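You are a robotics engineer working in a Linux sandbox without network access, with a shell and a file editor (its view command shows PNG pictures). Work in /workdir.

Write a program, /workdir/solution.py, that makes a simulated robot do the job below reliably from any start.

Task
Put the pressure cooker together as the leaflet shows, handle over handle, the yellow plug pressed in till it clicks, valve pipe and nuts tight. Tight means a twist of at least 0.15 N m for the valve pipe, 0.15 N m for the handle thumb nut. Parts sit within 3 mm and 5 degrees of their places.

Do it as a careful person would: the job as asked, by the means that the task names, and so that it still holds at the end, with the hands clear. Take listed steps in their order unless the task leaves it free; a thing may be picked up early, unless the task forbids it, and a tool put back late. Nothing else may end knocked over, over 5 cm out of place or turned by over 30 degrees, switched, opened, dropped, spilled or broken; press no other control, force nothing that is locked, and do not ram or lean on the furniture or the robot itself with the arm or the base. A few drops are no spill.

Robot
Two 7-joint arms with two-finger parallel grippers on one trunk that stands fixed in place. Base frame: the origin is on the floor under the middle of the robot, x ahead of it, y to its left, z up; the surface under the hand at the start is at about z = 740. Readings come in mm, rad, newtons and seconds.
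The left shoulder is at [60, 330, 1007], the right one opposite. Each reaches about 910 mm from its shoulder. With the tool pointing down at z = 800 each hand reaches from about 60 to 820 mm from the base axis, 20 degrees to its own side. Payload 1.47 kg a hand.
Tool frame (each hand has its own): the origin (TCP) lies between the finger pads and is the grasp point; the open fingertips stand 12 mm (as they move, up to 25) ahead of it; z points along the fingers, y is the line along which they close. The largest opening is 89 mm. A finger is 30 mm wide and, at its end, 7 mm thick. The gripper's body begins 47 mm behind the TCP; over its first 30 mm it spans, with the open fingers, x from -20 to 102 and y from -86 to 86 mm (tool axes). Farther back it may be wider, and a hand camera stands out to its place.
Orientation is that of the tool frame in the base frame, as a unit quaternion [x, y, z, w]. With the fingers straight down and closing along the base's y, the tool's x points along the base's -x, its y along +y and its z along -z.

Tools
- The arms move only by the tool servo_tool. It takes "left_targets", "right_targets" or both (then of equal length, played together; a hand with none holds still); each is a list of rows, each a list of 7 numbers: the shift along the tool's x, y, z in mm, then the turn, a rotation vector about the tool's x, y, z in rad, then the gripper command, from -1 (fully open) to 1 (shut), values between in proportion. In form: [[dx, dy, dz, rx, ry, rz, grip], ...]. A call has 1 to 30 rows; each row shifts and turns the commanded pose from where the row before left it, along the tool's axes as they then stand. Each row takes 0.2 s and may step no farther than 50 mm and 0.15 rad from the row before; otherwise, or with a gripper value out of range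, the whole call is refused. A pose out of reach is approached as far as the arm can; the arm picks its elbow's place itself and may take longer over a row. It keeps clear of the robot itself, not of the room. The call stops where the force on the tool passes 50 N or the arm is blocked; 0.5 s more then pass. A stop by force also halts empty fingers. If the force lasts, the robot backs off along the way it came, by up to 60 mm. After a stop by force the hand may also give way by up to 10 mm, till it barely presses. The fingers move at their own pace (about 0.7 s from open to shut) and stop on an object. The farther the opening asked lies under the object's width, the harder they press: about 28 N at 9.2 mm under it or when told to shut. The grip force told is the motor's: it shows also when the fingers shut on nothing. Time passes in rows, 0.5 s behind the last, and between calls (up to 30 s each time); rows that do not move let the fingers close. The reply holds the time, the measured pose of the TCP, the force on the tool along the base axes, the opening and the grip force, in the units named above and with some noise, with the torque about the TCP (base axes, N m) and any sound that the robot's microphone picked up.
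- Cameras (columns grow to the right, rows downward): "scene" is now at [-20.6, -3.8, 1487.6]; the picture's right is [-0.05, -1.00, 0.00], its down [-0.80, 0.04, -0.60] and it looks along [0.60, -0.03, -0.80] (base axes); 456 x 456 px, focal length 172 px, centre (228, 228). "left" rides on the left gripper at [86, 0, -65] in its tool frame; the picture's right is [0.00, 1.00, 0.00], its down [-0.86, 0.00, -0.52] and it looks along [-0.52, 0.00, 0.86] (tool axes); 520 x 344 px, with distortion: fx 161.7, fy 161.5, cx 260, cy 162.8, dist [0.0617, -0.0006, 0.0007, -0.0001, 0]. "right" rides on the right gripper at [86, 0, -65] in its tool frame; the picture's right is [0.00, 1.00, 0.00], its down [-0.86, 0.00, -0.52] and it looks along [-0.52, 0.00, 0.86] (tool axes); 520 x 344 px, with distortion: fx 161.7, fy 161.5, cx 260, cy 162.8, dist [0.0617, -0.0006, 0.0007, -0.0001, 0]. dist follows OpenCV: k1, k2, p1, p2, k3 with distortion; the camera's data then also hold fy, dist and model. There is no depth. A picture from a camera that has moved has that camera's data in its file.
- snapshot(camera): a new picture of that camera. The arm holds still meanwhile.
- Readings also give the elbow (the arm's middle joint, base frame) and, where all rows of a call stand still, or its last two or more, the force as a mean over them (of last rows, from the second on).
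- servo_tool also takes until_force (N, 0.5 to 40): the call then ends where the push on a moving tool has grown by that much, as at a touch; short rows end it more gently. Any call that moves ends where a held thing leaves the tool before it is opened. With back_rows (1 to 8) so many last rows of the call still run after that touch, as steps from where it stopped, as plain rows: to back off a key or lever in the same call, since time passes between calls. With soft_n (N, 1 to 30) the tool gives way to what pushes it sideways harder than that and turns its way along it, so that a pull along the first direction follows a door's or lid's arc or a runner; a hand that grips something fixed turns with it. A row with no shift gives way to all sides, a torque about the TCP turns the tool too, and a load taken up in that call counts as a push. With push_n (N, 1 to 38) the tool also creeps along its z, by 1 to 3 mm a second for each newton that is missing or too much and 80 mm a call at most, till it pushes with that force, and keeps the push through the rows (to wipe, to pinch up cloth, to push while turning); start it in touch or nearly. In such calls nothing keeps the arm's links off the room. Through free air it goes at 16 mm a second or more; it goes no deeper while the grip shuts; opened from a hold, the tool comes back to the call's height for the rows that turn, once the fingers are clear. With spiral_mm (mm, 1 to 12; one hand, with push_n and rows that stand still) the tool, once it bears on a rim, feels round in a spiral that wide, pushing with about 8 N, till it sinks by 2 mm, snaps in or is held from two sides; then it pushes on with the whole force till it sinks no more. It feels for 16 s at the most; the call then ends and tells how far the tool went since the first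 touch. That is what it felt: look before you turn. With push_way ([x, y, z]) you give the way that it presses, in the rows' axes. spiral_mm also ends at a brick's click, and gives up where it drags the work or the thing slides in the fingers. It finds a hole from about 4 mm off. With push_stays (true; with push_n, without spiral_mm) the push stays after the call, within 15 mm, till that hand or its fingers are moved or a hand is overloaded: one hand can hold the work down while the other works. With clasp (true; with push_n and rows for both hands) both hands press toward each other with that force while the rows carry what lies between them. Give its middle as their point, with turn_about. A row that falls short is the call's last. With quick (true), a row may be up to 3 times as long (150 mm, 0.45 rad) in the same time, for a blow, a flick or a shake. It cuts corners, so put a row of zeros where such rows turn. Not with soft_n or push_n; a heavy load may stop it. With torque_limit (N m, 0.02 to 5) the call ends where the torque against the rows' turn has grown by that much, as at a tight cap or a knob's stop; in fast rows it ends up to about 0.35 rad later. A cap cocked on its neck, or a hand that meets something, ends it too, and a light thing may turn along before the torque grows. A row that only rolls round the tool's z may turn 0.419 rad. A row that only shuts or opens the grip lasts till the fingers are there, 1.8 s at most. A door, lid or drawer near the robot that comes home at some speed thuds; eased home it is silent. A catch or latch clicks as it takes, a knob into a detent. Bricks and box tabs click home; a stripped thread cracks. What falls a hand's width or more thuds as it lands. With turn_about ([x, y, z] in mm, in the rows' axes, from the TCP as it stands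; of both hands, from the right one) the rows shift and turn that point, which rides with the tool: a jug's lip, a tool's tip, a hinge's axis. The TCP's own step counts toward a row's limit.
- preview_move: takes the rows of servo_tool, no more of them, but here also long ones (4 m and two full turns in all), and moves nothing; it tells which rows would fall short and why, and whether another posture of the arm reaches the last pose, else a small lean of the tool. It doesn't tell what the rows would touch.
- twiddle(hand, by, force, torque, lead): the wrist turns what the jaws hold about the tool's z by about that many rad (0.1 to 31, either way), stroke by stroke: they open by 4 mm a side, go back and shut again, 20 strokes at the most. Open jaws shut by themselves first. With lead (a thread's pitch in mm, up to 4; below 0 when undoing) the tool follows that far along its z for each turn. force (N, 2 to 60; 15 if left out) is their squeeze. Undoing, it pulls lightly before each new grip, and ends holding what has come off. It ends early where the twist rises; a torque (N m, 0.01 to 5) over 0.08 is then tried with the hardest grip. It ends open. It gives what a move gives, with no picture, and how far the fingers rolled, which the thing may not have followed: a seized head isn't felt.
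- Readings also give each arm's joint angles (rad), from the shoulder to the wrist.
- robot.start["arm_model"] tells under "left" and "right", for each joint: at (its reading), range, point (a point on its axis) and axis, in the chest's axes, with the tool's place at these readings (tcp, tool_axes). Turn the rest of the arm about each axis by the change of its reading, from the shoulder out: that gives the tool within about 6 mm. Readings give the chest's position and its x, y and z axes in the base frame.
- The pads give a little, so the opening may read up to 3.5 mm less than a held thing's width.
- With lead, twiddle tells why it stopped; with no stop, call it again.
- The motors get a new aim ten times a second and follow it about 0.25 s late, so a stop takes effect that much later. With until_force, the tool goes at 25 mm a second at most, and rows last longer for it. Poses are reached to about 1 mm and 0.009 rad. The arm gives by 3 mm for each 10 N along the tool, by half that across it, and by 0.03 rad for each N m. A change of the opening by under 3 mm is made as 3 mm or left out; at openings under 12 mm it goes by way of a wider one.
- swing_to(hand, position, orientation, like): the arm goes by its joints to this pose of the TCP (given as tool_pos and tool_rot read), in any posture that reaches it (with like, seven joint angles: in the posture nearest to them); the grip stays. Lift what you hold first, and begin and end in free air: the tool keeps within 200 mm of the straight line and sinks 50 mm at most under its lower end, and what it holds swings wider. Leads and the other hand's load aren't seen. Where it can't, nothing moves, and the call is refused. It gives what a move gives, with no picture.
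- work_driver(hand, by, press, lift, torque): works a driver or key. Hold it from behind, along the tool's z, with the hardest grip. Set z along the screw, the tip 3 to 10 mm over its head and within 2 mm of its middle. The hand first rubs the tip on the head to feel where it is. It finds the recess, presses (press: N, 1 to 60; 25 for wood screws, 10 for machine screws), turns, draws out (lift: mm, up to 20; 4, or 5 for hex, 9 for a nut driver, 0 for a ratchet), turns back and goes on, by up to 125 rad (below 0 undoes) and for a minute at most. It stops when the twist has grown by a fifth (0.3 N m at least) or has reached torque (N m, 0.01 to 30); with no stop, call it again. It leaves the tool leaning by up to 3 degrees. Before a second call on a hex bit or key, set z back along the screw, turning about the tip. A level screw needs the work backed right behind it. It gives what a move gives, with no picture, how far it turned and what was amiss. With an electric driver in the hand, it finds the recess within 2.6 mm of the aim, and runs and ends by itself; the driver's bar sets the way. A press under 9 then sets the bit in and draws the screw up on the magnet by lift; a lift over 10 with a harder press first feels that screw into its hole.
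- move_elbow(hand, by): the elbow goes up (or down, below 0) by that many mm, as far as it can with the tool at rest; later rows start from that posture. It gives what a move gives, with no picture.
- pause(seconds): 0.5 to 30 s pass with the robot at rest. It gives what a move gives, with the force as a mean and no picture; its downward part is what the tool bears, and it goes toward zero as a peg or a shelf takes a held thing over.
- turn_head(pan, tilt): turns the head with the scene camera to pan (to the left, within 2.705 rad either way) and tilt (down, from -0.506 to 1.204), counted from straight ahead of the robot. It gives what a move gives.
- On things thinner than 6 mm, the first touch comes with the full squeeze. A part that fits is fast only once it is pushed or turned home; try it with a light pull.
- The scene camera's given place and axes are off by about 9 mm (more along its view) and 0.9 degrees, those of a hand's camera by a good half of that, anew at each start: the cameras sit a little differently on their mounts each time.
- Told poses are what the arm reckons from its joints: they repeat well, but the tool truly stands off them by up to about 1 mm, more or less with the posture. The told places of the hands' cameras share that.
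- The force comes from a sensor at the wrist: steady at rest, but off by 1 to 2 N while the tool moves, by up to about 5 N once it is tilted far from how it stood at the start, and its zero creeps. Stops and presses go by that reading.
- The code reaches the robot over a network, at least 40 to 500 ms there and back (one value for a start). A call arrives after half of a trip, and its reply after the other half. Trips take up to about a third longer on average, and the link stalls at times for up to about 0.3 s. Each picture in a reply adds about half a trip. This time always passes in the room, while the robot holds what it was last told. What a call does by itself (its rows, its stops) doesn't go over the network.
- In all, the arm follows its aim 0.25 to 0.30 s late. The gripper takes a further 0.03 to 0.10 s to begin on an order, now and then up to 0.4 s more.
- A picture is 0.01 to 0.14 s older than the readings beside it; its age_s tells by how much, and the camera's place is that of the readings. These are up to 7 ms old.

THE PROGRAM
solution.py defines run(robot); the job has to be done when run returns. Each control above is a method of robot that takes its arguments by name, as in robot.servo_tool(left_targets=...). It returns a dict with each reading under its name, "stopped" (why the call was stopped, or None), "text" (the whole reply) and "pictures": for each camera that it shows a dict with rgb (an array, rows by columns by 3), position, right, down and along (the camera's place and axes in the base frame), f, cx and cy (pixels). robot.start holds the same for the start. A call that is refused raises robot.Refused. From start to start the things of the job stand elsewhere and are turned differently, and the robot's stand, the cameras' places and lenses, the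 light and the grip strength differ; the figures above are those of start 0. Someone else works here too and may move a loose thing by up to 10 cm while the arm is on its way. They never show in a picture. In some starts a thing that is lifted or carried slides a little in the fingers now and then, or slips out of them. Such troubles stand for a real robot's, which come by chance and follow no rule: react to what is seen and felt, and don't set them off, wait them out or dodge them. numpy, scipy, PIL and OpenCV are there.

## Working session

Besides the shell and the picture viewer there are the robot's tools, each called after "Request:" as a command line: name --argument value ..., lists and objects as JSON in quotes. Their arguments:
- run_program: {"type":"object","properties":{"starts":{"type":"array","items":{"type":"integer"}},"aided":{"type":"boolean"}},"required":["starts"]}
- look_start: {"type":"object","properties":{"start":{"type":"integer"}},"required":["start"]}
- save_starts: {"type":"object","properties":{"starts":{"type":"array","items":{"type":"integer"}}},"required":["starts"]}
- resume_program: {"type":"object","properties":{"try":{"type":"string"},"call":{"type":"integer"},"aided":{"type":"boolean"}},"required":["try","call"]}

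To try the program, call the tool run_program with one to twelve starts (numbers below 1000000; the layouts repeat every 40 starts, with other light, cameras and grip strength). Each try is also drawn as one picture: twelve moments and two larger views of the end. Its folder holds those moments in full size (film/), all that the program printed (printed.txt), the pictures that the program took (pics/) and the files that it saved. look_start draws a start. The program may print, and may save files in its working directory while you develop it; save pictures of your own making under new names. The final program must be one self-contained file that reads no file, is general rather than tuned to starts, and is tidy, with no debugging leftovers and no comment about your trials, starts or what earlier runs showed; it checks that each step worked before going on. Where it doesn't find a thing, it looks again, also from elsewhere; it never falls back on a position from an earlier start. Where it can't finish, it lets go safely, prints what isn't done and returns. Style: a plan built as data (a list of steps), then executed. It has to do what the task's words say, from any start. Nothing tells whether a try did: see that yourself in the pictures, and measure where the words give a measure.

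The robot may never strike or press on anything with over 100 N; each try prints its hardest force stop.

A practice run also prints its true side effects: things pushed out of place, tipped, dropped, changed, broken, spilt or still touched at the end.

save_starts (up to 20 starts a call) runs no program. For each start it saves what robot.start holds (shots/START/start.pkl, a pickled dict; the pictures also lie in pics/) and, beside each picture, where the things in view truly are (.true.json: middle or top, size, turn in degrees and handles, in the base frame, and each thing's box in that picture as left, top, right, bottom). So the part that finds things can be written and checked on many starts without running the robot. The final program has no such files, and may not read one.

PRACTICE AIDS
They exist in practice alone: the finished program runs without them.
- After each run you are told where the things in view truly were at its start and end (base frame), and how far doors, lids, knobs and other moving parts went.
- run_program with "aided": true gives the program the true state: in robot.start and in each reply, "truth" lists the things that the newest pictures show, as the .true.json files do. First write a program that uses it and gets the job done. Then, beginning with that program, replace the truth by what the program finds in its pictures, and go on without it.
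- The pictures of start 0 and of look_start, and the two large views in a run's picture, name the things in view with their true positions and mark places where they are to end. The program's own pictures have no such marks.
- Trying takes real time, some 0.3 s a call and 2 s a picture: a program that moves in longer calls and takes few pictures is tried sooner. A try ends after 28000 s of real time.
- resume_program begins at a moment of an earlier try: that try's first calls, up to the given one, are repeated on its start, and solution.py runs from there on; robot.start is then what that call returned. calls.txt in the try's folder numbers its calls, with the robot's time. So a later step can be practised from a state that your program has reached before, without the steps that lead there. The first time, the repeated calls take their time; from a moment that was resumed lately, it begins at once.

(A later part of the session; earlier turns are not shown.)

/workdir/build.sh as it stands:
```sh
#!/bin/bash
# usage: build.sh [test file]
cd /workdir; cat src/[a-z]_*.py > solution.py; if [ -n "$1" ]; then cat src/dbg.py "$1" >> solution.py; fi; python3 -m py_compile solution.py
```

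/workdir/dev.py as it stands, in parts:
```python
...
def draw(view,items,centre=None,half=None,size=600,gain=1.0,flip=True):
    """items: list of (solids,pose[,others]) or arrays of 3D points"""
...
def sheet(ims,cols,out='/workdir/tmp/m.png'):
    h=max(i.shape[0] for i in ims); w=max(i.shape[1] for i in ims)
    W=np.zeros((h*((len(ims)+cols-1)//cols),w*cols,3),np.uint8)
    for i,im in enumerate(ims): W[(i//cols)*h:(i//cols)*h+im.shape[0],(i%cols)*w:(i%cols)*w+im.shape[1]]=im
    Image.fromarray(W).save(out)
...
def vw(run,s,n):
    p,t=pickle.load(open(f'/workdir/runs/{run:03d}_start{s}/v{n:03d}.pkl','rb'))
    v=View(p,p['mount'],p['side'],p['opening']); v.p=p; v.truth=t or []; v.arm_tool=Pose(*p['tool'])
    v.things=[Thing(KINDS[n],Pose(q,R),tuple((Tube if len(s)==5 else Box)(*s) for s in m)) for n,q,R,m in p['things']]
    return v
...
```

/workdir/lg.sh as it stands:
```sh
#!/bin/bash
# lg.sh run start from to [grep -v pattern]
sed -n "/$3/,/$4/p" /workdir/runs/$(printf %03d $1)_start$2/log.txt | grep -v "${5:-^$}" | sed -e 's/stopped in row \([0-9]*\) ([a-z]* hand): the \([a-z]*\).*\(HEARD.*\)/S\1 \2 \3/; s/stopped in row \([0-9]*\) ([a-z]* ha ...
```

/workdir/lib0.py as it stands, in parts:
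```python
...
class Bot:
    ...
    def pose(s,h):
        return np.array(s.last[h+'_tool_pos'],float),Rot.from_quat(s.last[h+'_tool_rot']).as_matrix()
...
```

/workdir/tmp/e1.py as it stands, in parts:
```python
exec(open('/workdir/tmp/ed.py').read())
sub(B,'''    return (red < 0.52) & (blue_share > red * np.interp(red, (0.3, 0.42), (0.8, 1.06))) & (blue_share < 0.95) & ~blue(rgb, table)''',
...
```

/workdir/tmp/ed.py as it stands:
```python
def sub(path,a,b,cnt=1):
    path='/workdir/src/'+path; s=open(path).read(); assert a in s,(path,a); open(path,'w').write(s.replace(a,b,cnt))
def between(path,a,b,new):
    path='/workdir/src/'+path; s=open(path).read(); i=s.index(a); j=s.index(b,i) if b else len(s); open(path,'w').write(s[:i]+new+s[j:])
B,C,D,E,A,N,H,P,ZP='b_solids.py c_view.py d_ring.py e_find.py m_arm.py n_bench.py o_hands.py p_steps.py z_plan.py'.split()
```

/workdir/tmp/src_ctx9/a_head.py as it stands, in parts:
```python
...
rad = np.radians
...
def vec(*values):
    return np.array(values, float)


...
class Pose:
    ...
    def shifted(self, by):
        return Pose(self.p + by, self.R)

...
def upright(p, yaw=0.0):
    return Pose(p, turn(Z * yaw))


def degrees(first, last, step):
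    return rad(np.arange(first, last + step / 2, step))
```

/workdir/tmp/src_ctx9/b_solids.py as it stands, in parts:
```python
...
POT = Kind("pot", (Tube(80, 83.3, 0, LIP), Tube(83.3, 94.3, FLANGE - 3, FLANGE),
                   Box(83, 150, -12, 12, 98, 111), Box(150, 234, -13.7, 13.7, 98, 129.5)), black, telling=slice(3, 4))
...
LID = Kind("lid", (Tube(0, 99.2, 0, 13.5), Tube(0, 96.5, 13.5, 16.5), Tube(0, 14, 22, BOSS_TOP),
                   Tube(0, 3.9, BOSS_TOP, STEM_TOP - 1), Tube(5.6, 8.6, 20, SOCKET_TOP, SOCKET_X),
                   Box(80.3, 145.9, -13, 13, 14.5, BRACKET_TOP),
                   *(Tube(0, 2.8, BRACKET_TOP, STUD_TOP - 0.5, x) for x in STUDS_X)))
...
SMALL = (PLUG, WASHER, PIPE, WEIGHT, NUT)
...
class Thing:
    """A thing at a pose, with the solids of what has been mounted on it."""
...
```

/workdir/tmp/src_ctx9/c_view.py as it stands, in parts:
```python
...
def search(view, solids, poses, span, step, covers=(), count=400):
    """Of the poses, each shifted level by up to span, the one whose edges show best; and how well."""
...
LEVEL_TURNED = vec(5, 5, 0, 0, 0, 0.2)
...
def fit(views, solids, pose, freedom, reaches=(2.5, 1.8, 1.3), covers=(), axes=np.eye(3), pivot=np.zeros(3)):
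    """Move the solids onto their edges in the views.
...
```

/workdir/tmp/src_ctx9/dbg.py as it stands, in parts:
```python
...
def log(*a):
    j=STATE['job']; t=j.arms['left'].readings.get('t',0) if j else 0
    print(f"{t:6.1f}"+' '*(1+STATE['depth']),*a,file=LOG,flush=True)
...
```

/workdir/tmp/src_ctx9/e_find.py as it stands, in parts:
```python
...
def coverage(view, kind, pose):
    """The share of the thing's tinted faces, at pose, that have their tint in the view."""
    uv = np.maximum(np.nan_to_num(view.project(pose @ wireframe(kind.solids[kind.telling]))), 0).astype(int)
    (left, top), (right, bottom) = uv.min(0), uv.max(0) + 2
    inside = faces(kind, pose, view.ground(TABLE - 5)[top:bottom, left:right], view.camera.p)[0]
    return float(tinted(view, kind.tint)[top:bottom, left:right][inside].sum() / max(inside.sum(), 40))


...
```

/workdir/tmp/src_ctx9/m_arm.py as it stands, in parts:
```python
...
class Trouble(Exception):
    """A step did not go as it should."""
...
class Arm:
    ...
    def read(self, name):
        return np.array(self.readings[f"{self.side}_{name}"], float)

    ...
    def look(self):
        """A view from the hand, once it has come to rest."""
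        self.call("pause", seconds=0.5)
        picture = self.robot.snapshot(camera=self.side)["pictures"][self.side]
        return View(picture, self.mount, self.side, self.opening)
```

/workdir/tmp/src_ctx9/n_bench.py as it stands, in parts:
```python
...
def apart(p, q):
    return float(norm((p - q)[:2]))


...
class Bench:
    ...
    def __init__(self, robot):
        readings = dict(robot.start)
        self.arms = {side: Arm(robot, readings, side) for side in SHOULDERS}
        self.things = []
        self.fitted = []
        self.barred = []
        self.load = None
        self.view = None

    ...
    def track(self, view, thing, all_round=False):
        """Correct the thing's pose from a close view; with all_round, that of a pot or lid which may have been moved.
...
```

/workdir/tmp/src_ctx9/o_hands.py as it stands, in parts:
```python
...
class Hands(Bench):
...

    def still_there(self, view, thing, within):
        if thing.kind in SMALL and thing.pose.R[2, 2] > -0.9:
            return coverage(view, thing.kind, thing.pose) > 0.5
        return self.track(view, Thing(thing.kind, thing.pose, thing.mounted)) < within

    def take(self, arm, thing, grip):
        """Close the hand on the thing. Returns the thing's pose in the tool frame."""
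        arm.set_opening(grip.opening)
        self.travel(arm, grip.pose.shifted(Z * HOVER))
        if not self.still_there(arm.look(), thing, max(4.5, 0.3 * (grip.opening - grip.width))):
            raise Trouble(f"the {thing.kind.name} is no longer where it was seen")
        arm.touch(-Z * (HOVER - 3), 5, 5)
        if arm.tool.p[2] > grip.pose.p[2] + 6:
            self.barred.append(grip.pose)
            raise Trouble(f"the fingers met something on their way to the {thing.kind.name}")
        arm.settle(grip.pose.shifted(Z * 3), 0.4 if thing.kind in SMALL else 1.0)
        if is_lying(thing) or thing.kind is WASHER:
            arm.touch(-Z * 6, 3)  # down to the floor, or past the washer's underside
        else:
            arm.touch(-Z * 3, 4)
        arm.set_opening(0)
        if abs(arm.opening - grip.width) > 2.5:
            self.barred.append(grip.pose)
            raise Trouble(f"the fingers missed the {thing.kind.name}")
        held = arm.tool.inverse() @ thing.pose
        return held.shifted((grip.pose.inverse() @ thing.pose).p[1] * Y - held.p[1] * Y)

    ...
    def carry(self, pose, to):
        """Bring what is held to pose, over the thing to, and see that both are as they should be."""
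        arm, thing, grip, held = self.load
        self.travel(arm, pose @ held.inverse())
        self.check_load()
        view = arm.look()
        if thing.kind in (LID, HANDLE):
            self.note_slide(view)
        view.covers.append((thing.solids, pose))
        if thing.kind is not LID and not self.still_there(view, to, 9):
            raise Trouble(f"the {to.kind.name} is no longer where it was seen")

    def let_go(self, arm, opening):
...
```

```bash
cd /workdir && sed -n 60,100p dev.py; python3 - <<'E'
exec(open('/workdir/dev.py').read())
v,t=vw(58,84,10)[:2] if isinstance(vw(58,84,10),tuple) else (vw(58,84,10),None)
P=upright((702.3,107.8,740),rad(-83.1))
sheet([draw(v,[(POT.solids,P)],centre=(260,172),half=260,size=800,flip=False)],1)
E
grep -h -A8 "> take .* pot" runs/05[1-8]_start*/log.txt | grep "fit \|take [lr]" | awk '/take/{a=$4" "$NF} /fit/{print a,$NF}' | sort | awk '{k=$1" "$2; s[k]=s[k]" "$3} END{for(k in s) print k":"s[k]}'
```

```text
KINDS={k.name:k for k in (*TRAYS,RESTS,POT,GASKET,LID,HANDLE,*SMALL)}
def vw(run,s,n):
    p,t=pickle.load(open(f'/workdir/runs/{run:03d}_start{s}/v{n:03d}.pkl','rb'))
    v=View(p,p['mount'],p['side'],p['opening']); v.p=p; v.truth=t or []; v.arm_tool=Pose(*p['tool'])
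    v.things=[Thing(KINDS[n],Pose(q,R),tuple((Tube if len(s)==5 else Box)(*s) for s in m)) for n,q,R,m in p['things']]
    return v
FULL={'pot':'small pressure cooker pot','gasket':'lid gasket','lid':'small pressure cooker lid','washer':'valve washer','weight':'valve weight','handle':'lid handle','plug':'safety plug','valve pipe':'valve pipe','nut':'handle thumb nut'}
def tr(v,kind): return [t for t in v.truth if t['name']==FULL[kind.name]]
def tpose(v,kind):
    t=tr(v,kind)
    if not t: return None
    t=t[0]; a=rad(t['yaw']); off={'pot':(70.5,65),'lid':(23.5,23.5),'handle':(158,9),'gasket':(0,4)}[kind.name]
    return upright(vec(*t['centre'])-off[0]*toward(a)-Z*off[1],a)
def pp(P): return f"{P.p.round(1).tolist()} y{np.degrees(P.yaw):.1f} t{np.degrees(P.tilt):.0f}"
class FakeRobot:
    def __init__(s,start): s.start=start
def job_at(run,s,index=None,n=None):
    j=Job(FakeRobot(pickle.load(open(f'/workdir/shots/{s%40}/start.pkl','rb')) if os.path.exists(f'/workdir/shots/{s%40}/start.pkl') else pickle.load(open('/workdir/shots/0/start.pkl','rb'))))
    st=pickle.load(open(f'/workdir/runs/{run:03d}_start{s}/state_{index}.pkl','rb')) if n is None else vw(run,s,n).p
    j.things=[Thing(KINDS[n],Pose(q,R),tuple((Tube if len(s)==5 else Box)(*s) for s in m)) for n,q,R,m in st['things']]
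    j.fitted=[KINDS[n] for n in st['fitted']]; return j
right 27.50): 0.44 0.45 0.47 0.52 0.63
left 14.30): 0.30 0.30 0.32 0.32 0.32 0.32 0.46 0.46 0.53
left 27.50): 0.40 0.41 0.43 0.44 0.47 0.51 0.52 0.52 0.52 0.55 0.55 0.57 0.57 0.57 0.60 0.61 0.63 0.66 0.71 0.73
right 14.30): 0.53 0.58 0.59 0.59 0.65 0.66 0.66
```

View /workdir/tmp/m.png

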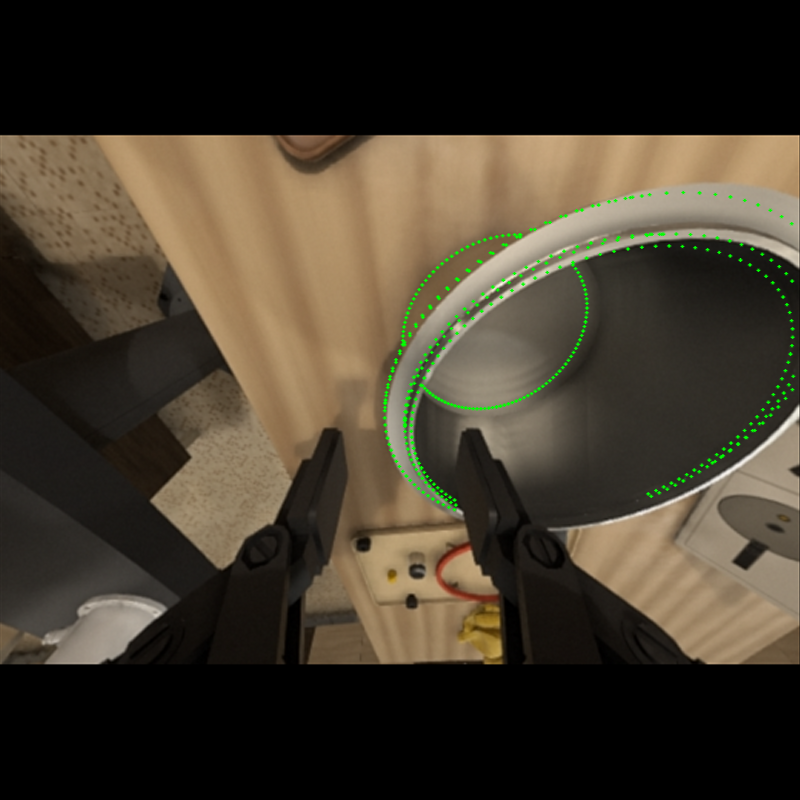

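```bash
cd /workdir && cat > tmp/pt.py <<'E'
exec(open('/workdir/dev.py').read())
import re
for f in sorted(glob.glob('/workdir/runs/0[3-9]*_start*/log.txt')):
    run,s=map(int,re.findall(r'(\d+)_start(\d+)',f)[0]); L=open(f).read().split('\n')
    for i,l in enumerate(L):
        m=re.search(r'> take left pot \[([-\d., ]+)\] y([-\d.]+).*, ([\d.]+)\)',l)
        if not m: continue
        n=next((int(re.search(r'look #(\d+)',x).group(1)) for x in L[i:i+14] if 'look #' in x),None)
        if n is None or not os.path.exists(f'/workdir/runs/{run:03d}_start{s}/v{n:03d}.pkl'): continue
        v=vw(run,s,n); P=upright(eval('['+m.group(1)+']'),rad(float(m.group(2)))); out=[]
        for sh in (vec(0,0,0),vec(14,14,0),vec(-20,5,0)):
            P0=P.shifted(sh)
            p0=search(v,POT.solids,[P0@upright(np.zeros(3),y) for y in degrees(-8,8,2)],7.5,1.25,(),250)[0]
            for fr,re_ in ((LEVEL_TURNED,(2.5,1.8,1.3)),(vec(5,5,6,0,0,.2),(4,2.5,1.8,1.3))):
                q,share=fit([v],POT.solids,p0,fr,re_); out.append(f'{share:.2f}/{apart(q.p,P0.p):4.1f}')
            out.append('|')
        print(run,s,m.group(3)[:2],*out)
E
python3 tmp/pt.py | sort -k4 | head -30
```

```text
35 12 27 0.26/ 4.2 0.26/ 3.6 | 0.25/ 7.6 0.28/ 8.3 | 0.27/ 7.6 0.26/ 7.8 |
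58 84 14 0.31/ 2.4 0.47/ 1.9 | 0.31/10.7 0.35/12.0 | 0.20/10.7 0.22/12.0 |
58 84 14 0.31/ 2.7 0.47/ 2.0 | 0.32/10.8 0.36/11.5 | 0.21/10.6 0.22/10.7 |
58 84 14 0.32/ 2.3 0.45/ 2.0 | 0.33/10.8 0.38/12.1 | 0.23/10.5 0.22/10.6 |
58 84 14 0.32/ 2.5 0.43/ 1.9 | 0.28/10.9 0.32/11.9 | 0.20/10.7 0.21/11.1 |
58 84 14 0.32/ 2.5 0.45/ 2.0 | 0.31/10.5 0.36/12.1 | 0.24/10.6 0.26/10.2 |
58 84 14 0.32/ 2.6 0.44/ 2.1 | 0.31/10.5 0.34/11.7 | 0.24/10.5 0.23/10.7 |
32 22 27 0.36/ 3.6 0.39/ 3.5 | 0.28/ 8.6 0.28/ 8.6 | 0.31/10.5 0.32/10.7 |
33 22 27 0.38/ 3.2 0.40/ 3.2 | 0.30/ 8.6 0.29/ 8.9 | 0.30/10.2 0.30/ 9.8 |
32 22 27 0.38/ 5.0 0.39/ 4.9 | 0.26/10.4 0.26/10.5 | 0.34/10.7 0.33/11.5 |
33 30 14 0.38/ 5.0 0.46/ 5.2 | 0.32/10.6 0.38/11.1 | 0.35/ 8.3 0.37/ 9.0 |
51 33 27 0.39/ 8.3 0.54/ 8.3 | 0.43/11.0 0.44/14.0 | 0.40/ 8.2 0.45/ 8.5 |
33 13 27 0.40/ 2.7 0.50/ 3.3 | 0.32/ 2.0 0.28/ 1.1 | 0.21/ 8.3 0.27/ 8.6 |
37 4 14 0.40/ 5.1 0.47/ 5.1 | 0.34/10.8 0.36/11.7 | 0.38/ 8.4 0.35/ 8.0 |
32 7 27 0.42/ 4.8 0.44/ 5.1 | 0.37/ 8.4 0.36/ 8.5 | 0.32/ 4.7 0.32/ 3.9 |
32 30 14 0.42/ 5.1 0.45/ 5.4 | 0.36/10.6 0.36/11.2 | 0.30/ 8.4 0.35/ 8.4 |
44 29 14 0.45/ 1.7 0.62/ 0.7 | 0.38/ 9.5 0.34/10.0 | 0.23/10.7 0.27/11.1 |
35 31 27 0.48/ 1.0 0.51/ 1.1 | 0.26/ 1.9 0.26/ 2.0 | 0.34/ 9.3 0.41/11.1 |
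51 29 14 0.48/ 1.1 0.64/ 1.3 | 0.42/ 9.8 0.40/ 9.9 | 0.26/10.8 0.27/ 9.9 |
32 22 14 0.48/ 1.9 0.55/ 2.1 | 0.36/ 8.3 0.40/ 8.5 | 0.30/ 7.9 0.35/ 8.0 |
44 19 27 0.48/ 5.4 0.59/ 5.5 | 0.40/ 7.8 0.39/ 7.9 | 0.39/ 7.6 0.41/ 8.1 |
33 22 14 0.49/ 1.7 0.57/ 2.0 | 0.38/ 7.9 0.37/ 8.6 | 0.29/ 7.5 0.36/ 7.7 |
32 22 14 0.49/ 1.9 0.53/ 1.9 | 0.39/10.9 0.38/10.9 | 0.28/ 7.3 0.33/ 8.4 |
37 4 14 0.49/ 5.0 0.48/ 5.0 | 0.38/11.1 0.39/11.2 | 0.38/ 9.4 0.42/ 8.3 |
56 20 27 0.49/ 5.6 0.53/ 5.5 | 0.40/ 9.8 0.48/11.8 | 0.25/ 8.1 0.36/ 8.4 |
58 115 27 0.49/ 6.1 0.53/ 6.0 | 0.30/ 8.1 0.40/ 6.4 | 0.40/ 8.7 0.41/ 8.9 |
56 31 27 0.50/ 1.1 0.52/ 1.1 | 0.28/ 1.8 0.26/ 2.2 | 0.26/ 8.2 0.30/ 8.3 |
58 110 14 0.50/ 3.5 0.66/ 3.5 | 0.33/10.9 0.36/11.4 | 0.36/10.5 0.40/ 9.2 |
58 83 27 0.50/ 3.9 0.59/ 4.0 | 0.42/10.1 0.43/10.1 | 0.46/ 7.7 0.48/ 8.0 |
56 33 27 0.50/ 8.1 0.57/ 8.1 | 0.40/10.9 0.49/14.0 | 0.38/ 8.3 0.45/ 8.3 |
```

```bash
cd /workdir && python3 - <<'E'
exec(open('tmp/ed.py').read())
between(H,'    def still_there(','    def take(','''    def check_place(self, view, thing, within):
        """See that the thing has not been moved, unless it was doubted at this place before and then found there again."""
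        if thing.kind in SMALL and thing.pose.R[2, 2] > -0.9:
            there = coverage(view, thing.kind, thing.pose) > 0.5
        else:
            there = self.track(view, Thing(thing.kind, thing.pose, thing.mounted)) < within
        if not there and all(apart(thing.middle, place) > 3 for place in self.doubted):
            self.doubted.append(thing.middle)
            raise Trouble(f"the {thing.kind.name} is no longer where it was seen")

''')
sub(H,'''        if not self.still_there(arm.look(), thing, max(4.5, 0.3 * (grip.opening - grip.width))):
            raise Trouble(f"the {thing.kind.name} is no longer where it was seen")
''','''        self.check_place(arm.look(), thing, max(4.5, 0.3 * (grip.opening - grip.width)))
''')
sub(H,'''        if thing.kind is not LID and not self.still_there(view, to, 9):
            raise Trouble(f"the {to.kind.name} is no longer where it was seen")
''','''        if thing.kind is not LID:
            self.check_place(view, to, 9)
''')
sub(N,'''        self.barred = []
''','''        self.barred = []
        self.doubted = []
''')
E
grep -n still_there src/*.py; W=150 ./lg.sh 58 115 "set the plug in" "put the washer on" "small \|fit \|spot_turn" | sed -n 1,90p
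```

```text
 291.4 ===== set the plug in its socket
 291.4 > bears seat plug
 291.4 < bears False
 291.4 > sight right seat plug
 295.7 look #38 right [508.2,-98.1,952.0] y31.6 t180 w 20.0 | 
 295.7 < sight [565.6,-62.9,874.6] y121.7 t0
 295.7 > find plug
 301.1 look #39 right [616.9,-370.5,822.9] y-0.1 t180 w 20.0 | weight[625,-335,757]y-90t0 plug[549,-320,752]y177t90 pipe[685,-370,759]y-90t0
 305.7 look #40 right [617.1,-265.1,822.9] y0.2 t180 w 20.0 | washer[690,-300,753]y-90t0 weight[625,-335,757]y-90t0 plug[549,-320,752]y177t90
 305.7 identify valve pipe [685.0,-370.4,744.0] y0.0 t0 [ 685. -370.4 758.6]
 311.8 look #41 right [481.6,-320.4,823.1] y0.2 t180 w 20.0 | plug[549,-320,752]y177t90 nut[472,-292,752]y-64t0 nut[510,-395,752]y-90t0
 317.1 look #42 right [481.1,-215.6,823.1] y-0.1 t180 w 20.0 | nut[472,-292,752]y-64t0
 317.1 identify plug [548.9,-330.0,751.9] y88.3 t90 [ 549.2 -320.2 751.9]
 317.1 < find plug [548.9,-330.0,751.9] y88.3 t90
 317.1 > take right plug [548.9,-330.0,751.9] y88.3 t90 ([549.8,-301.5,770.8] y88.3 t172,31.80,15.80)
 319.1 . right  [ 481.1 -215.6 823.1] F [-0.3 0.2 -0.3] Tz -0.01 w 32.0 
 325.2 look #43 right [549.5,-302.2,802.6] y88.2 t172 w 32.0 | weight[625,-335,757]y-90t0 plug[549,-320,752]y177t90 nut[472,-292,752]y-64t0 nut[510,-3
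 325.2 coverage 0.86
 327.4 . right {uf: 5} [ 549.9 -301.8 773.5] F [ 0.3 -0.1 -0.2] Tz 0.0 w 32.0 
 331.6 . right {uf: 3} [ 550.1 -301.7 770.6] F [-0.1 0.2 0. ] Tz 0.0 w 32.0 S4 force
 332.6 . right  [ 549.7 -301.8 771.1] F [ 0.6 -0.1 0.8] Tz 0.01 w 15.2 
 332.6 < take [-25.1,0.0,23.1] y1.9 t98
 341.1 look #44 right [548.0,-72.9,925.5] y29.8 t98 w 15.6 | gasket[539,-20,861]y-90t0 lid[526,-1,877]y122t0 plug[564,-63,907]y-161t1
 341.1 > insert [565.6,-62.9,874.6] y30.0 t0 seat plug
 349.4 . right {uf: 7} [548.3 -72.8 908.2] F [0.5 0.3 0.7] Tz -0.06 w 15.6 S10 force
 349.4 < insert 5.43
 350.5 . right  [549.4 -72.7 908.5] F [0.4 0.6 1. ] Tz -0.1 w 27.6 
 351.6 > bears seat plug
 351.6 > find lid right
 352.4 > swing [453.4,-9.7,1002.6] y31.7 t180
 357.3 . right swung [ 453.4 -9.4 1062.4] F [-0.1 0.1 -0.5] Tz 0.0 w 27.6 
 358.4 < swing True
 359.5 look #45 right [453.2,-10.4,1002.8] y31.6 t180 w 27.6 | 
 359.5 < find lid [538.8,-21.2,853.3] y121.6 t0
 359.5 coverage 0.68
 359.5 < bears True
 359.5 ===== press the plug home
 359.5 > sight right seat plug
 362.8 look #46 right [508.1,-99.6,952.0] y31.6 t180 w 27.6 | plug[563,-64,887]y-159t22
 362.8 < sight [565.8,-63.6,874.6] y121.7 t0
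 362.8 > feel_top right [565.8,-63.6,874.6] y121.7 t0 plug
 364.6 . right  [508.1 -99.6 952. ] F [ 0.1 -0.5 -0.4] Tz -0.01 w 0.0 
 372.7 . right {uf: 4} [566.7 -63.6 922.9] F [0.3 0.2 0. ] Tz 0.0 w 0.0 S10 force
 372.7 < feel_top 4.30
 375.8 . right {push_n: 37} [568.4 -62.3 921.8] F [-12.4 -5.7 36.8] Tz 0.02 w 0.0 
 377.9 . right  [566.4 -63.6 919.8] F [-0.2 0. 0. ] Tz -0.01 w 40.0 
 379.0 !!!!! press the plug home Trouble(the plug is not home)
 379.0 > recover
 379.0 > back_off
 380.5 > mend_lid
 380.5 > lid_is_askew
 387.5 . left  [537.6 -31.8 983.6] F [ 0.1 0. -0.2] Tz 0.0 w 56.4 
 388.6 look #47 left [537.5,-31.8,983.5] y78.2 t180 w 56.4 | lid[528,-1,877]y122t0 plug[567,-63,885]y-152t0
 397.4 look #48 left [548.3,-14.5,982.4] y-150.8 t180 w 56.4 | lid[528,-1,877]y122t0 plug[567,-63,885]y-152t0
 402.7 look #49 left [528.0,-14.4,983.0] y-36.3 t180 w 56.4 | lid[528,-1,877]y122t0 plug[567,-63,885]y-152t0
 402.7 < lid_is_askew False
 402.7 ===== press the plug home
 402.7 > sight right seat plug
 411.6 . right  [508.7 -98.3 951.7] F [ 0.1 -0.4 -0.2] Tz 0.0 w 40.0 
 412.7 look #50 right [508.6,-98.7,951.3] y31.6 t180 w 40.0 | plug[567,-63,885]y-152t0
 412.7 < sight [567.8,-62.2,874.6] y122.2 t0
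 412.7 > feel_top right [567.8,-62.2,874.6] y122.2 t0 plug
 414.6 . right  [508.7 -98.8 951.3] F [-0.1 -0.4 0.2] Tz -0.01 w 0.0 
 420.5 . right {uf: 4} [567.6 -61.8 919.5] F [0.4 0.2 0.3] Tz -0.01 w 0.0 S11 force
 420.5 < feel_top 0.90
 423.5 . right {push_n: 37} [569.4 -61.4 918.6] F [-12.1 -6.7 35.8] Tz 0.05 w 0.0 HEARD snap
 426.6 . right  [568.1 -62.5 918.6] F [ 0.2 -0.2 -0.1] Tz 0.0 w 40.0 
 427.6 ===== put the washer on
```

```bash
cd /workdir && grep -B8 -A12 "fell short" runs/058_start115/log.txt | grep -v "small \|fit \|spot_turn" | cut -c1-150 | head -40
```

```text
 609.8   > sight right seat valve pipe
 614.6    look #64 right [484.7, -56.9, 970.3] y32.5 t180 w 31.2 | lid[528,0,877]y122t0 pipe[541,-19,907]y51t0
 614.6   < sight [540.0, -19.5, 891.9] y122.3 t0
 618.2   > hold_handles 125 5 0.35 29.50
 619.7    . left {} [ 399.   449.8 1019.2] F [-0.2 -0.1  0. ] Tz 0.0 w 88.8  
 625.9   ! hold_handles Trouble('the left arm fell short')
 625.9  ! tighten Trouble('the left arm fell short')
 625.9  !!!!! screw the valve pipe tight Trouble('the left arm fell short')
 625.9  > recover
 625.9   > back_off
 627.4    . right {} [ 540.5  -19.5 1034.7] F [-0.2  0.  -0.6] Tz 0.0 w 31.2  
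 627.4   > mend_lid
 627.4    > lid_is_askew
 631.5     . left {} [447.3 127.1 989.2] F [-1.4  0.  -0.5] Tz 0.06 w 88.8  
 631.5     > swing [539.0, -31.1, 982.6] y78.6 t180
 637.8      . left swung [ 539.2  -30.5 1043.1] F [-0.1 -0.1 -0.1] Tz 0.0 w 88.8  
 638.9     < swing True
 640.0     look #65 left [538.5, -31.2, 982.2] y78.7 t180 w 88.8 | lid[528,0,877]y122t0 washer[541,-19,890]y-90t0 plug[568,-62,884]y-154t0 pipe[541,-1
 648.0     look #66 left [550.1, -12.8, 981.9] y-150.8 t180 w 88.8 | lid[528,0,877]y122t0 washer[541,-19,890]y-90t0 plug[568,-62,884]y-154t0 pipe[541,
 653.4     look #67 left [530.8, -12.4, 982.5] y-35.9 t180 w 88.8 | lid[528,0,877]y122t0 washer[541,-19,890]y-90t0 plug[568,-62,884]y-154t0 pipe[541,-
```

```bash
cd /workdir && sed -n 1,150p src/b_solids.py; cat src/d_ring.py
```

```text
# ---------------------------------------------------------------- solids

SKIN = 0.1


def slab(start, way, low, high):
    """The stretch of start + t * way, for t from 0 to 1, that lies between low and high."""
    way = np.where(np.abs(way) < 1e-9, 1e-9, way)
    a, b = (low + SKIN - start) / way, (high - SKIN - start) / way
    return np.maximum(np.minimum(a, b), 0), np.minimum(np.maximum(a, b), 1)


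def segment(a, b):
    """Points along a straight edge, and their tangents."""
    count = int(np.clip(norm(b - a) / 1.6, 1, 24))
    share = (np.arange(count)[:, None] + 0.5) / count
    return a + share * (b - a), np.tile(unit(b - a), (count, 1))


def circle(centre, radius):
    """Points round a level circle, and their tangents."""
    a = np.linspace(0, 2 * np.pi, int(np.clip(4 * radius, 20, 120)), endpoint=False)
    out = np.stack([np.cos(a), np.sin(a), 0 * a], 1)
    return centre + radius * out, np.cross(Z, out)


def distance(excess):
    """The signed distance to a solid, from how far points lie beyond each of its bounds."""
    return norm(np.maximum(excess, 0), axis=-1) + np.minimum(excess.max(-1), 0)


class Tube(namedtuple("Tube", "inner outer low high x", defaults=(0.0,))):
    """An upright tube or rod, with its axis at (x, 0)."""

    def hides(self, pts, eye):
        way = eye - pts
        t0, t1 = slab(pts[..., 2], way[..., 2], self.low, self.high)
        start, way = pts[..., :2] - (self.x, 0), way[..., :2]
        nearest = np.clip(-(start * way).sum(-1) / ((way * way).sum(-1) + 1e-9), t0, t1)
        r0, r1, least = (norm(start + way * t[..., None], axis=-1) for t in (t0, t1, nearest))
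        return (t0 < t1) & (least < self.outer - SKIN) & (np.maximum(r0, r1) > self.inner + SKIN)

    def gap(self, pts):
        r = norm(pts[:, :2] - (self.x, 0), axis=1)
        return distance(np.stack([np.maximum(r - self.outer, self.inner - r if self.inner else -self.outer),
                                  np.maximum(self.low - pts[:, 2], pts[:, 2] - self.high)], 1))

    def moved(self, x, z):
        return Tube(self.inner, self.outer, self.low + z, self.high + z, self.x + x)

    def edges(self, eye):
        """Its circles, and its sides as seen from eye."""
        axis = X * self.x
        found = [circle(axis + Z * z, r) for r in (self.inner, self.outer) if r for z in (self.low, self.high)]
        gap = norm((eye - axis)[:2])
        if gap > 1.2 * self.outer:
            for side in (-1, 1):
                foot = axis + self.outer * toward(heading(eye - axis) + side * np.arccos(self.outer / gap))
                found.append(segment(foot + Z * self.low, foot + Z * self.high))
        return found


class Box(namedtuple("Box", "x0 x1 y0 y1 low high")):
    def hides(self, pts, eye):
        t0, t1 = slab(pts, eye - pts, np.array(self[::2]), np.array(self[1::2]))
        return t0.max(-1) < t1.min(-1)

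    def gap(self, pts):
        return distance(np.maximum(np.array(self[::2]) - pts, pts - np.array(self[1::2])))

    def moved(self, x, z):
        return Box(*(np.array(self) + (x, x, 0, 0, z, z)))

    def edges(self, eye):
        xs, ys, zs = self[:2], self[2:4], self[4:]
        return ([segment(vec(xs[0], y, z), vec(xs[1], y, z)) for y in ys for z in zs]
                + [segment(vec(x, ys[0], z), vec(x, ys[1], z)) for x in xs for z in zs]
                + [segment(vec(x, y, zs[0]), vec(x, y, zs[1])) for x in xs for y in ys])


def hidden(solids, pose, pts, eye):
    """Which of the points the solids at pose hide from eye."""
    back = pose.inverse()
    pts, eye = back @ pts, back @ eye
    return np.any([solid.hides(pts, eye) for solid in solids], 0)


@lru_cache(maxsize=256)
def wireframe(solids):
    return np.concatenate([pts for solid in solids for pts, _ in solid.edges(vec(1000, 0, 0))])


def separation(solids, pose, others, other_pose, far=40.0):
    """The distance between two groups of solids, up to far; below zero where they overlap."""
    least, there = far, pose.inverse() @ other_pose
    for these, those, placed in ((solids, others, there), (others, solids, there.inverse())):
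        pts, bounds = placed @ wireframe(those), wireframe(these)
        pts = pts[((pts > bounds.min(0) - far) & (pts < bounds.max(0) + far)).all(1)]
        if len(pts):
            least = min(least, *(solid.gap(pts).min() for solid in these))
    return float(least)


# ---------------------------------------------------------------- the robot's hand

FULL_OPENING = 88.8
FINGER = 15.0  # half a finger's width
CAMERA_AXES = turn([-0.4260, -0.4259, 1.5285])
CAMERAS = {"left": Pose((86.1, 0.7, -65.5), CAMERA_AXES), "right": Pose((87.0, -0.85, -65.7), CAMERA_AXES)}
CAMERA_AND_WRIST = (Box(25, 102, -25, 25, -110, -47), Box(-55, -20, -24, 24, -125, -77), Box(-42, 45, -55, 55, -260, -77))


def tip_length(opening):
    """How far the fingertips stand ahead of the TCP at this opening."""
    return float(np.interp(opening, [0, 11, 22, 36, 53, 71, 89], [24.5, 25.0, 24.9, 24.2, 22.1, 18.1, 12.0]))


def hand_solids(opening, margin=0.0):
    """Boxes round the gripper's body and each finger's pad, carrier and links, in the tool frame."""
    half, tip, wide = round(opening) / 2, tip_length(round(opening)), FINGER + margin
    boxes = [Box(-22, 30, -86, 86, -105, -47 + margin)]
    for side in (-1, 1):
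        boxes += [Box(-wide, wide, *sorted((side * (half + 0.5), side * (half + 7.5 + margin))), -50, tip),
                  Box(-9 - margin, 9 + margin, *sorted((side * (half + 2), side * (half + 13.5 + margin))), -50, tip - 6),
                  Box(-wide - 3, wide + 5, *sorted((side * (half + 2), side * (half + 45))), -50, tip - 33)]
    return tuple(boxes)


# ---------------------------------------------------------------- the things
# Each has its origin under its middle. Pot, lid and handle have theirs on the
# cooker's axis, with x along the handles.

TABLE = 740.0
TRAY_FLOOR, TRAY_RIM, STAND = 4.0, 12.0, 8.0
FLANGE, LIP, LID_SEAT = 117.0, 123.0, 113.3
BOSS_TOP, STEM_TOP = 35.6, 47.0
SOCKET_X, SOCKET_TOP = -50.0, 29.3
BRACKET_TOP, STUD_TOP, STUDS_X = 17.0, 42.0, (94.0, 136.0)
TAB_TOP = 12.0
WASHER_STAND = vec(75, 35, 0)


def yellow(rgb, table):
    r, g, b = np.moveaxis(rgb, -1, 0)
    glint = (g > 1.25 * table[1]) & (g - b > 2 * np.abs(r - g) + 26)
    return glint | (g - b > 0.33 * (g + b) + 4)


def blue(rgb, table):

# ---------------------------------------------------------------- the gasket as a gauge

def redness(rgb):
    r, g, b = np.moveaxis(rgb, -1, 0)
    return (r - g - np.maximum(g - b, 0)) / (r + 12)


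def ring_rim(view, guess):
    """Rays, in the camera's axes, through the outer rim of the red ring that lies near guess."""
    red = (redness(cv2.GaussianBlur(view.rgb, (0, 0), 0.7)) > 0.2).astype(np.uint8)
    contours = [c[::2, 0] for c in cv2.findContours(red, cv2.RETR_LIST, cv2.CHAIN_APPROX_NONE)[0] if len(c) > 40]
    if not contours:
        return np.zeros((0, 3))
    uv = np.concatenate(contours).astype(float)
    soft = cv2.GaussianBlur(red.astype(np.float32), (0, 0), 1.2)
    normals = -unit(np.stack([sample(cv2.Sobel(soft, -1, *axis), uv) for axis in ((1, 0), (0, 1))], 1))
    offsets, strength = view.snap(uv + 0.7 * normals, normals, 1.5)
    uv += (offsets[:, None] + 0.7) * normals
    here, beyond = (view.on_level(uv + k * normals, guess[2] + 6) for k in (0, 1))
    radial = (here - guess) * (1, 1, 0)
    good = ((np.abs(norm(radial, axis=1) - 93) < 22) & ((unit(beyond - here) * unit(radial)).sum(1) > 0.3)
            & (strength > 8) & view.shows(here) & view.shows(here + 6 * unit(radial)))
    return view.rays(uv[good])


def rim_gaps(camera, rays, ring):
    """By how many pixels each ray misses the outer rim of the gasket at pose ring."""
    corner, local = 2.0, ring.inverse() @ camera
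    ways = rays @ local.R.T
    sink = np.minimum(ways[:, 2:], -0.02)
    low, high = (norm((local.p + ways * (z - local.p[2]) / sink)[:, :2], axis=1) for z in (corner, 8 - corner))
    gap = (np.minimum(low, high) - (93.55 - corner)) / np.hypot(1, (high - low) / (8 - 2 * corner)) - corner
    return gap * 160 * sink[:, 0] / (4 - local.p[2])


def solve_mount(views, guess):
    """The camera's true seat on the hand, from views of the gasket lying near guess.

    Returns the correction, the gasket's place, and the worst view's misfit in pixels.
    """
    rims = [ring_rim(view, guess) for view in views]
    if min(map(len, rims)) < 30:
        return np.zeros(6), guess, np.inf
    scale = vec(5, 5, 5, 0.01, 0.01, 0.01, 50, 50, 0.2)

    def gaps(x):
        ring = Pose(vec(x[6], x[7], 0) + guess)
        return [rim_gaps(view.told.nudged(x[:6]), rim, ring) + x[8] for view, rim in zip(views, rims)]

    x = np.zeros(9)
    for width in (3, 0.3):
        x = least_squares(lambda x: np.concatenate([*gaps(x), 0.3 * x / scale]), x,
                          loss="cauchy", f_scale=width, x_scale=scale).x
    return x[:6], guess + vec(x[6], x[7], 0), max(float(np.median(np.abs(gap))) for gap in gaps(x))


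def fit_ring(views, guess, tilting):
    """The gasket's pose near the pose guess, and its misfit in pixels."""
    rims = [ring_rim(view, guess.p) for view in views]
    if min(map(len, rims)) < 30:
        return guess, np.inf
    freedom = vec(20, 20, 10, 0.2, 0.2, 0) if tilting else vec(20, 20, 0, 0, 0, 0)

    def gaps(x):
        return np.concatenate([rim_gaps(view.camera, rim, guess.nudged(x * freedom)) for view, rim in zip(views, rims)])

    x = np.zeros(6)
    for width in (3, 0.3):
        x = least_squares(lambda x: np.r_[gaps(x), 0.2 * x], x, loss="cauchy", f_scale=width).x
    return guess.nudged(x * freedom), float(np.median(np.abs(gaps(x))))
```

```bash
cd /workdir && cat src/e_find.py; grep -l "not home" runs/0[3-9]*/printed.txt
```

```text
# ---------------------------------------------------------------- finding things in pictures

WORK_AREA = vec(340, -640), vec(930, 680)


def in_work_area(pts):
    return ((pts[..., :2] > WORK_AREA[0]) & (pts[..., :2] < WORK_AREA[1])).all(-1)


def tinted(view, tint):
    """Which pixels have this tint."""
    if tint not in view.masks:
        on_table = in_work_area(view.ground(TABLE + 8))
        mask = tint(cv2.GaussianBlur(view.rgb, (0, 0), 0.7), np.median(view.rgb[on_table | ~on_table.any()], 0))
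        view.masks[tint] = cv2.morphologyEx(mask.astype(np.uint8), cv2.MORPH_CLOSE, np.ones((3, 3))) > 0
    return view.masks[tint]


def faces(kind, pose, pts, eye):
    """Which of the points the thing at pose hides from eye with its tinted solids, and which with the others."""
    solids = kind.solids[kind.telling]
    coloured, whole = hidden(solids, pose, pts, eye), hidden(kind.solids, pose, pts, eye)
    if (pose.inverse() @ eye)[2] < solids[0].low:
        coloured &= ~hidden(set(kind.solids) - set(solids), pose, pts, eye)
    return coloured, whole & ~coloured


def coverage(view, kind, pose):
    """The share of the thing's tinted faces, at pose, that have their tint in the view."""
    uv = np.maximum(np.nan_to_num(view.project(pose @ wireframe(kind.solids[kind.telling]))), 0).astype(int)
    (left, top), (right, bottom) = uv.min(0), uv.max(0) + 2
    inside = faces(kind, pose, view.ground(TABLE - 5)[top:bottom, left:right], view.camera.p)[0]
    return float(tinted(view, kind.tint)[top:bottom, left:right][inside].sum() / max(inside.sum(), 40))


def blobs(view, tint, areas, covers=()):
    """The pixel places of each patch of this tint that shows whole, and the area of the table that it covers."""
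    ground = view.ground(TABLE + 8)
    on_table = in_work_area(ground)
    count, labels = cv2.connectedComponents(tinted(view, tint).astype(np.uint8))
    footprint = np.abs(np.cross(*np.gradient(ground, axis=(0, 1)))[..., 2])
    sizes = np.bincount(labels.ravel(), footprint.ravel())
    patches = [(labels == k, sizes[k]) for k in range(1, count) if areas[0] < sizes[k] < areas[1]]
    return [(np.argwhere(patch)[:, ::-1], size) for patch, size in patches
            if on_table[patch].all() and view.shows(ground[patch], covers).mean() > 0.97]


def resting(kind, axes):
    """The pose with these axes in which a small part rests over the origin."""
    pts = wireframe(kind.solids) @ axes.T
    low, high = pts.min(0), pts.max(0)
    return Pose(-vec(*(low + high)[:2] / 2, low[2]), axes)


@lru_cache
def attitudes(kind):
    """The ways a small part can rest: standing, on its head, on its side, or tipped onto its stem or collar."""
    if kind.height < kind.body.outer:
        return [[Pose()]]
    return [[resting(kind, turn(Z * yaw) @ turn(Y * rad(tilt))) for yaw in degrees(0, 345 * (tilt % 180 > 0), 15)]
            for tilt in (0, 90, 180) + {PIPE: (116,), NUT: (47,)}.get(kind, ())]


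def is_lying(thing):
    return abs(thing.pose.R[2, 2]) < 0.8


Match = namedtuple("Match", "gain full thing")
RIM_LEVEL = {yellow: 0.56, blue: 0.12, black: 0.25}  # where a part's true rim lies in its blurred mask
LEEWAY = 12
PATCH = np.stack(np.meshgrid(*[np.arange(-30.0 - LEEWAY, 31 + LEEWAY)] * 2, 0.0), -1)[:, :, 0]


def evidence(view, p, tint):
    """A patch of the floor behind a part at p, and how much each of its points speaks for this tint and for steel."""
    patch = view.on_level(view.project(p + Z * 10)[None], p[2] - 1)[0] + PATCH
    uv = view.project(patch)
    soft, level = cv2.GaussianBlur(tinted(view, tint).astype(np.float32), (0, 0), 1), RIM_LEVEL[tint]
    own = np.interp(sample(soft, uv), (level - 0.12, level + 0.12), (0, 1))
    steel = sample(tinted(view, grey).astype(np.float32), uv) * (1 - own)
    votes = np.array([2 * own - 1, steel + 0.45 * own - 0.15]) * view.shows(patch)
    return patch[LEEWAY:-LEEWAY, LEEWAY:-LEEWAY], votes.astype(np.float32)


def match_shapes(views, p, tint):
    """For each part of this tint and each way it can rest near p, the pose that explains most of the views.

    Gives the area that it explains, the area that it should, and the part; the best comes first.
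    """
    patches, matches = [evidence(view, p, tint) for view in views], []

    def match(kind, pose):
        gains, full = 0, 0
        for view, (patch, votes) in zip(views, patches):
            for vote, face, worth in zip(votes, faces(kind, pose, patch, view.camera.p), (1, 0.5)):
                gains = gains + cv2.matchTemplate(vote, face.astype(np.float32), cv2.TM_CCORR)
                full += worth * face.sum()
        shift = PATCH[30:-30, 30:-30].reshape(-1, 3)[gains.argmax()]
        return Match(gains.max() * (1 if pose.tilt < 0.1 else 0.96), full, Thing(kind, pose.shifted(0.92 * shift)))

    for kind in (kind for kind in SMALL if kind.tint is tint):
        for group in attitudes(kind):
            matches.append(max((match(kind, attitude.shifted(p)) for attitude in group), key=lambda found: found.gain))
    return sorted(matches, key=lambda found: -found.gain)


def small_parts(view, on_floor, covers, within):
    """The small parts that lie within this distance of the camera's foot."""
    matches, found = [], []
    for tint in (yellow, blue, black, grey):
        for blob, area in blobs(view, tint, (80, 1500), covers):
            p = view.on_level(blob.mean(0)[None], TABLE + 12)[0]
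            if norm((p - view.camera.p)[:2]) < within:
                match = match_shapes([view], on_floor(p), black if tint is grey else tint)[0]
                matches += [match] * bool(match.gain > 0.35 * max(match.full, area))
    for match in sorted(matches, key=lambda match: -match.gain):
        if all(norm(match.thing.middle - other.middle) > 14 for other in found):
            found.append(match.thing)
    return found


def identify(views, p, tint):
    """The small part near p whose tint and edges fit the close views best."""
    def rated(match):
        kind, pose = match.thing.kind, match.thing.pose
        pose, share = fit(views, kind.solids, pose, LEVEL_TURNED if is_lying(match.thing) else LEVEL, (1.6, 1.2),
                          pivot=Z * kind.height / 2)
        return match.gain * (0.6 + share), Thing(kind, pose)

    return max(map(rated, match_shapes(views, p, tint)), key=lambda rating: rating[0])[1]


def spot_gasket(view, z):
    """Where most red pixels lie on a circle of the gasket's size, and the share of it that they cover."""
    ground = view.ground(z + 6)
    red = ground[in_work_area(ground) & (redness(view.rgb) > 0.25)][:, :2]
    if len(red) < 50:
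        return None, 0.0
    rim = circle(np.zeros(3), 89.5)[0][:, :2]
    centres = (red[::1 + len(red) // 400, None] + rim).reshape(-1, 2)
    votes, xs, ys = np.histogram2d(*centres.T, [np.arange(a, b, 4) for a, b in zip(*WORK_AREA)])
    i, j = np.unravel_index(cv2.GaussianBlur(votes, (0, 0), 1).argmax(), votes.shape)
    centre = vec(xs[i] + 2, ys[j] + 2, z)
    return Pose(centre), float(np.mean(norm(rim[:, None] + centre[:2] - red, axis=-1).min(1) < 6))


def on_axis(solids):
    return tuple(solid for solid in solids if isinstance(solid, Tube) and not solid.x)


def spot_turn(view, thing, pose, covers=(), bias=0.0):
    """The pose turned about its axis so that what is off the thing's axis shows best, and how well it does.

    bias is the score by which a far turn has to beat those near the present one.
    """
    boxes = tuple(solid for solid in thing.solids if isinstance(solid, Box))
    rods = [tuple(solid for solid in thing.solids if isinstance(solid, Tube) and side * solid.x > 0) for side in (-1, 1)]
    covers = [(on_axis(thing.solids), pose), *covers]
    scores = score_turns(view, boxes, pose, covers)
    if all(rods):
        scores = scores / 2 + sum(score_turns(view, group, pose, covers) for group in rods) / 4
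    if thing.kind.tint:
        scores *= [[0.3 + 0.7 * coverage(view, thing.kind, pose @ upright(np.zeros(3), angle))] for angle in TURNS.mean(1)]
    choice = np.argmax(scores + bias * (np.abs(TURNS) < 0.14))
    return pose @ upright(np.zeros(3), TURNS.flat[choice]), float(scores.flat[choice])


def spot_round(view, kind, z, covers=()):
    """The pose of the pot or lid whose rim and handle show best, and how well."""
    rim = kind.solids[:2]
    places = [Pose((x, y, z)) for x in np.arange(480, 861, 95.0) for y in np.arange(-240, 561, 100.0)]
    pose, score = search(view, rim, places, 50, 3, covers, 60)
    return spot_turn(view, Thing(kind, pose), search(view, rim, [pose], 4, 1, covers)[0], covers)[0], score


def spot_tilt(views, lid):
    """The pose of a lid that may lie askew near where it was, and the share of its edges that show there."""
    rim, level = on_axis(lid.solids), upright(lid.pose.p, lid.pose.yaw)
    starts = [level] + [level @ Pose(Z * 40 * tilt, turn(toward(way) * tilt))
                        for tilt in (0.1, 0.2, 0.3) for way in degrees(0, 315, 45)]
    fits = [fit(views, rim, search(views[-1], rim, [start], 45, 3, count=120)[0], LOOSE * (np.arange(6) < 5), (4, 2.5, 1.5))
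            for start in starts]
    pose = max(fits, key=lambda found: found[1])[0]
    pose = max((spot_turn(view, lid, pose, bias=0.06) for view in views), key=lambda found: found[1])[0]
    return fit(views, lid.solids, pose, LOOSE)


def spot_handle(view, on_floor, covers=()):
    """The pose of the long black bar, with its holes where they show, and how well it fits."""
    best = (None, 0.0)
    for blob, _ in blobs(view, black, (2000, 9000), covers):
        pts = view.on_level(blob.astype(float), on_floor(view.on_level(blob.mean(0)[None], TABLE + 12)[0])[2] + 12)
        along = np.linalg.svd(pts - pts.mean(0), full_matrices=False)[2][0]
        ends = np.percentile((pts - pts.mean(0)) @ along, (0.5, 99.5))
        middle = pts.mean(0) + along * ends.mean() - Z * 12
        if abs(np.ptp(ends) - 152) > 60:
            continue
        ways = []
        for way in (along, -along):
            poses = [upright(middle, heading(way) + yaw) @ Pose(-158 * X) for yaw in degrees(-12, 12, 2)]
            pose = search(view, HANDLE.solids, poses, 30, 1.5, covers, 150)[0]
            pose, share = fit([view], HANDLE.solids, pose, LEVEL_TURNED, covers=covers, pivot=X * 158)
            holes, plain = (sample(view.rgb, view.project(pose @ np.array([(x, 0, TAB_TOP - 1) for x in xs])))
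                            for xs in (STUDS_X, (108, 122)))
            ways.append((norm(holes - plain, axis=1).sum(), pose, share))
        best = max(best, max(ways, key=lambda way: way[0])[1:], key=lambda found: found[1])
    return best


def spot_tray(view, kind, near, span, covers):
    """The pose of the tray whose middle lies within span of near."""
    poses = [upright((near[0], near[1], TABLE), yaw) for yaw in degrees(-24, 24, 2)]
    pose = search(view, kind.solids, poses, span, min(4, span / 6), covers, 70)[0]
    return fit([view], kind.solids, pose, LEVEL_TURNED, covers=covers)[0]

runs/044_start19/printed.txt
runs/058_start115/printed.txt
```

```bash
cd /workdir && ./build.sh && python3 - <<'E'
import ast,re,collections
s=open('/workdir/solution.py').read(); t=ast.parse(s)
names=[]
for n in ast.walk(t):
    if isinstance(n,(ast.FunctionDef,ast.ClassDef)): names.append(n.name)
for n in t.body:
    if isinstance(n,ast.Assign):
        for x in ast.walk(n.targets[0]):
            if isinstance(x,ast.Name): names.append(x.id)
print('unused',[n for n in set(names) if len(re.findall(r'\b'+n+r'\b',s))<2])
# unused locals / args
for f in ast.walk(t):
    if isinstance(f,ast.FunctionDef):
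        st={x.id for x in ast.walk(f) if isinstance(x,ast.Name) and isinstance(x.ctx,ast.Store)}|{a.arg for a in f.args.args}
        ld={x.id for x in ast.walk(f) if isinstance(x,ast.Name) and isinstance(x.ctx,ast.Load)}
        u=[v for v in st-ld if v not in('_','self')]
        if u: print(f.name,u)
L=s.split('\n'); print(len(L),collections.Counter(len(l)>120 for l in L),max(map(len,L)))
print([ (f.name) for f in ast.walk(t) if isinstance(f,ast.FunctionDef) and not ast.get_docstring(f) and f.end_lineno-f.lineno>6])
E
python3 -m pyflakes solution.py 2>&1 | head; awk 'length>120{print FILENAME":"FNR": "length}' src/[a-z]_*.py | tr '\n' ' '
```

```text
unused ['run', '__matmul__']
blue ['table']
score_turns ['row']
edges ['eye']
carry ['grip']
2011 Counter({False: 1985, True: 26}) 130
['run', '__init__', 'project', 'match', 'call', '__init__', 'grip_merit', 'set_lid', 'take_hold', 'set_handle', 'merit']
python3.13: No module named pyflakes
src/b_solids.py:111: 122 src/b_solids.py:125: 122 src/c_view.py:84: 129 src/e_find.py:159: 121 src/e_find.py:165: 123 src/e_find.py:183: 124 src/m_arm.py:129: 121 src/n_bench.py:7: 123 src/n_bench.py:170: 127 src/o_hands.py:27: 125 src/o_hands.py:35: 121 src/o_hands.py:84: 123 src/o_hands.py:166: 121 src/o_hands.py:199: 123 src/o_hands.py:202: 130 src/o_hands.py:226: 122 src/o_hands.py:228: 121 src/o_hands.py:239: 122 src/p_steps.py:60: 130 src/p_steps.py:73: 124 src/p_steps.py:102: 129 src/p_steps.py:206: 124 src/p_steps.py:219: 125 src/p_steps.py:275: 124 src/p_steps.py:287: 121 src/p_steps.py:377: 130 
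```

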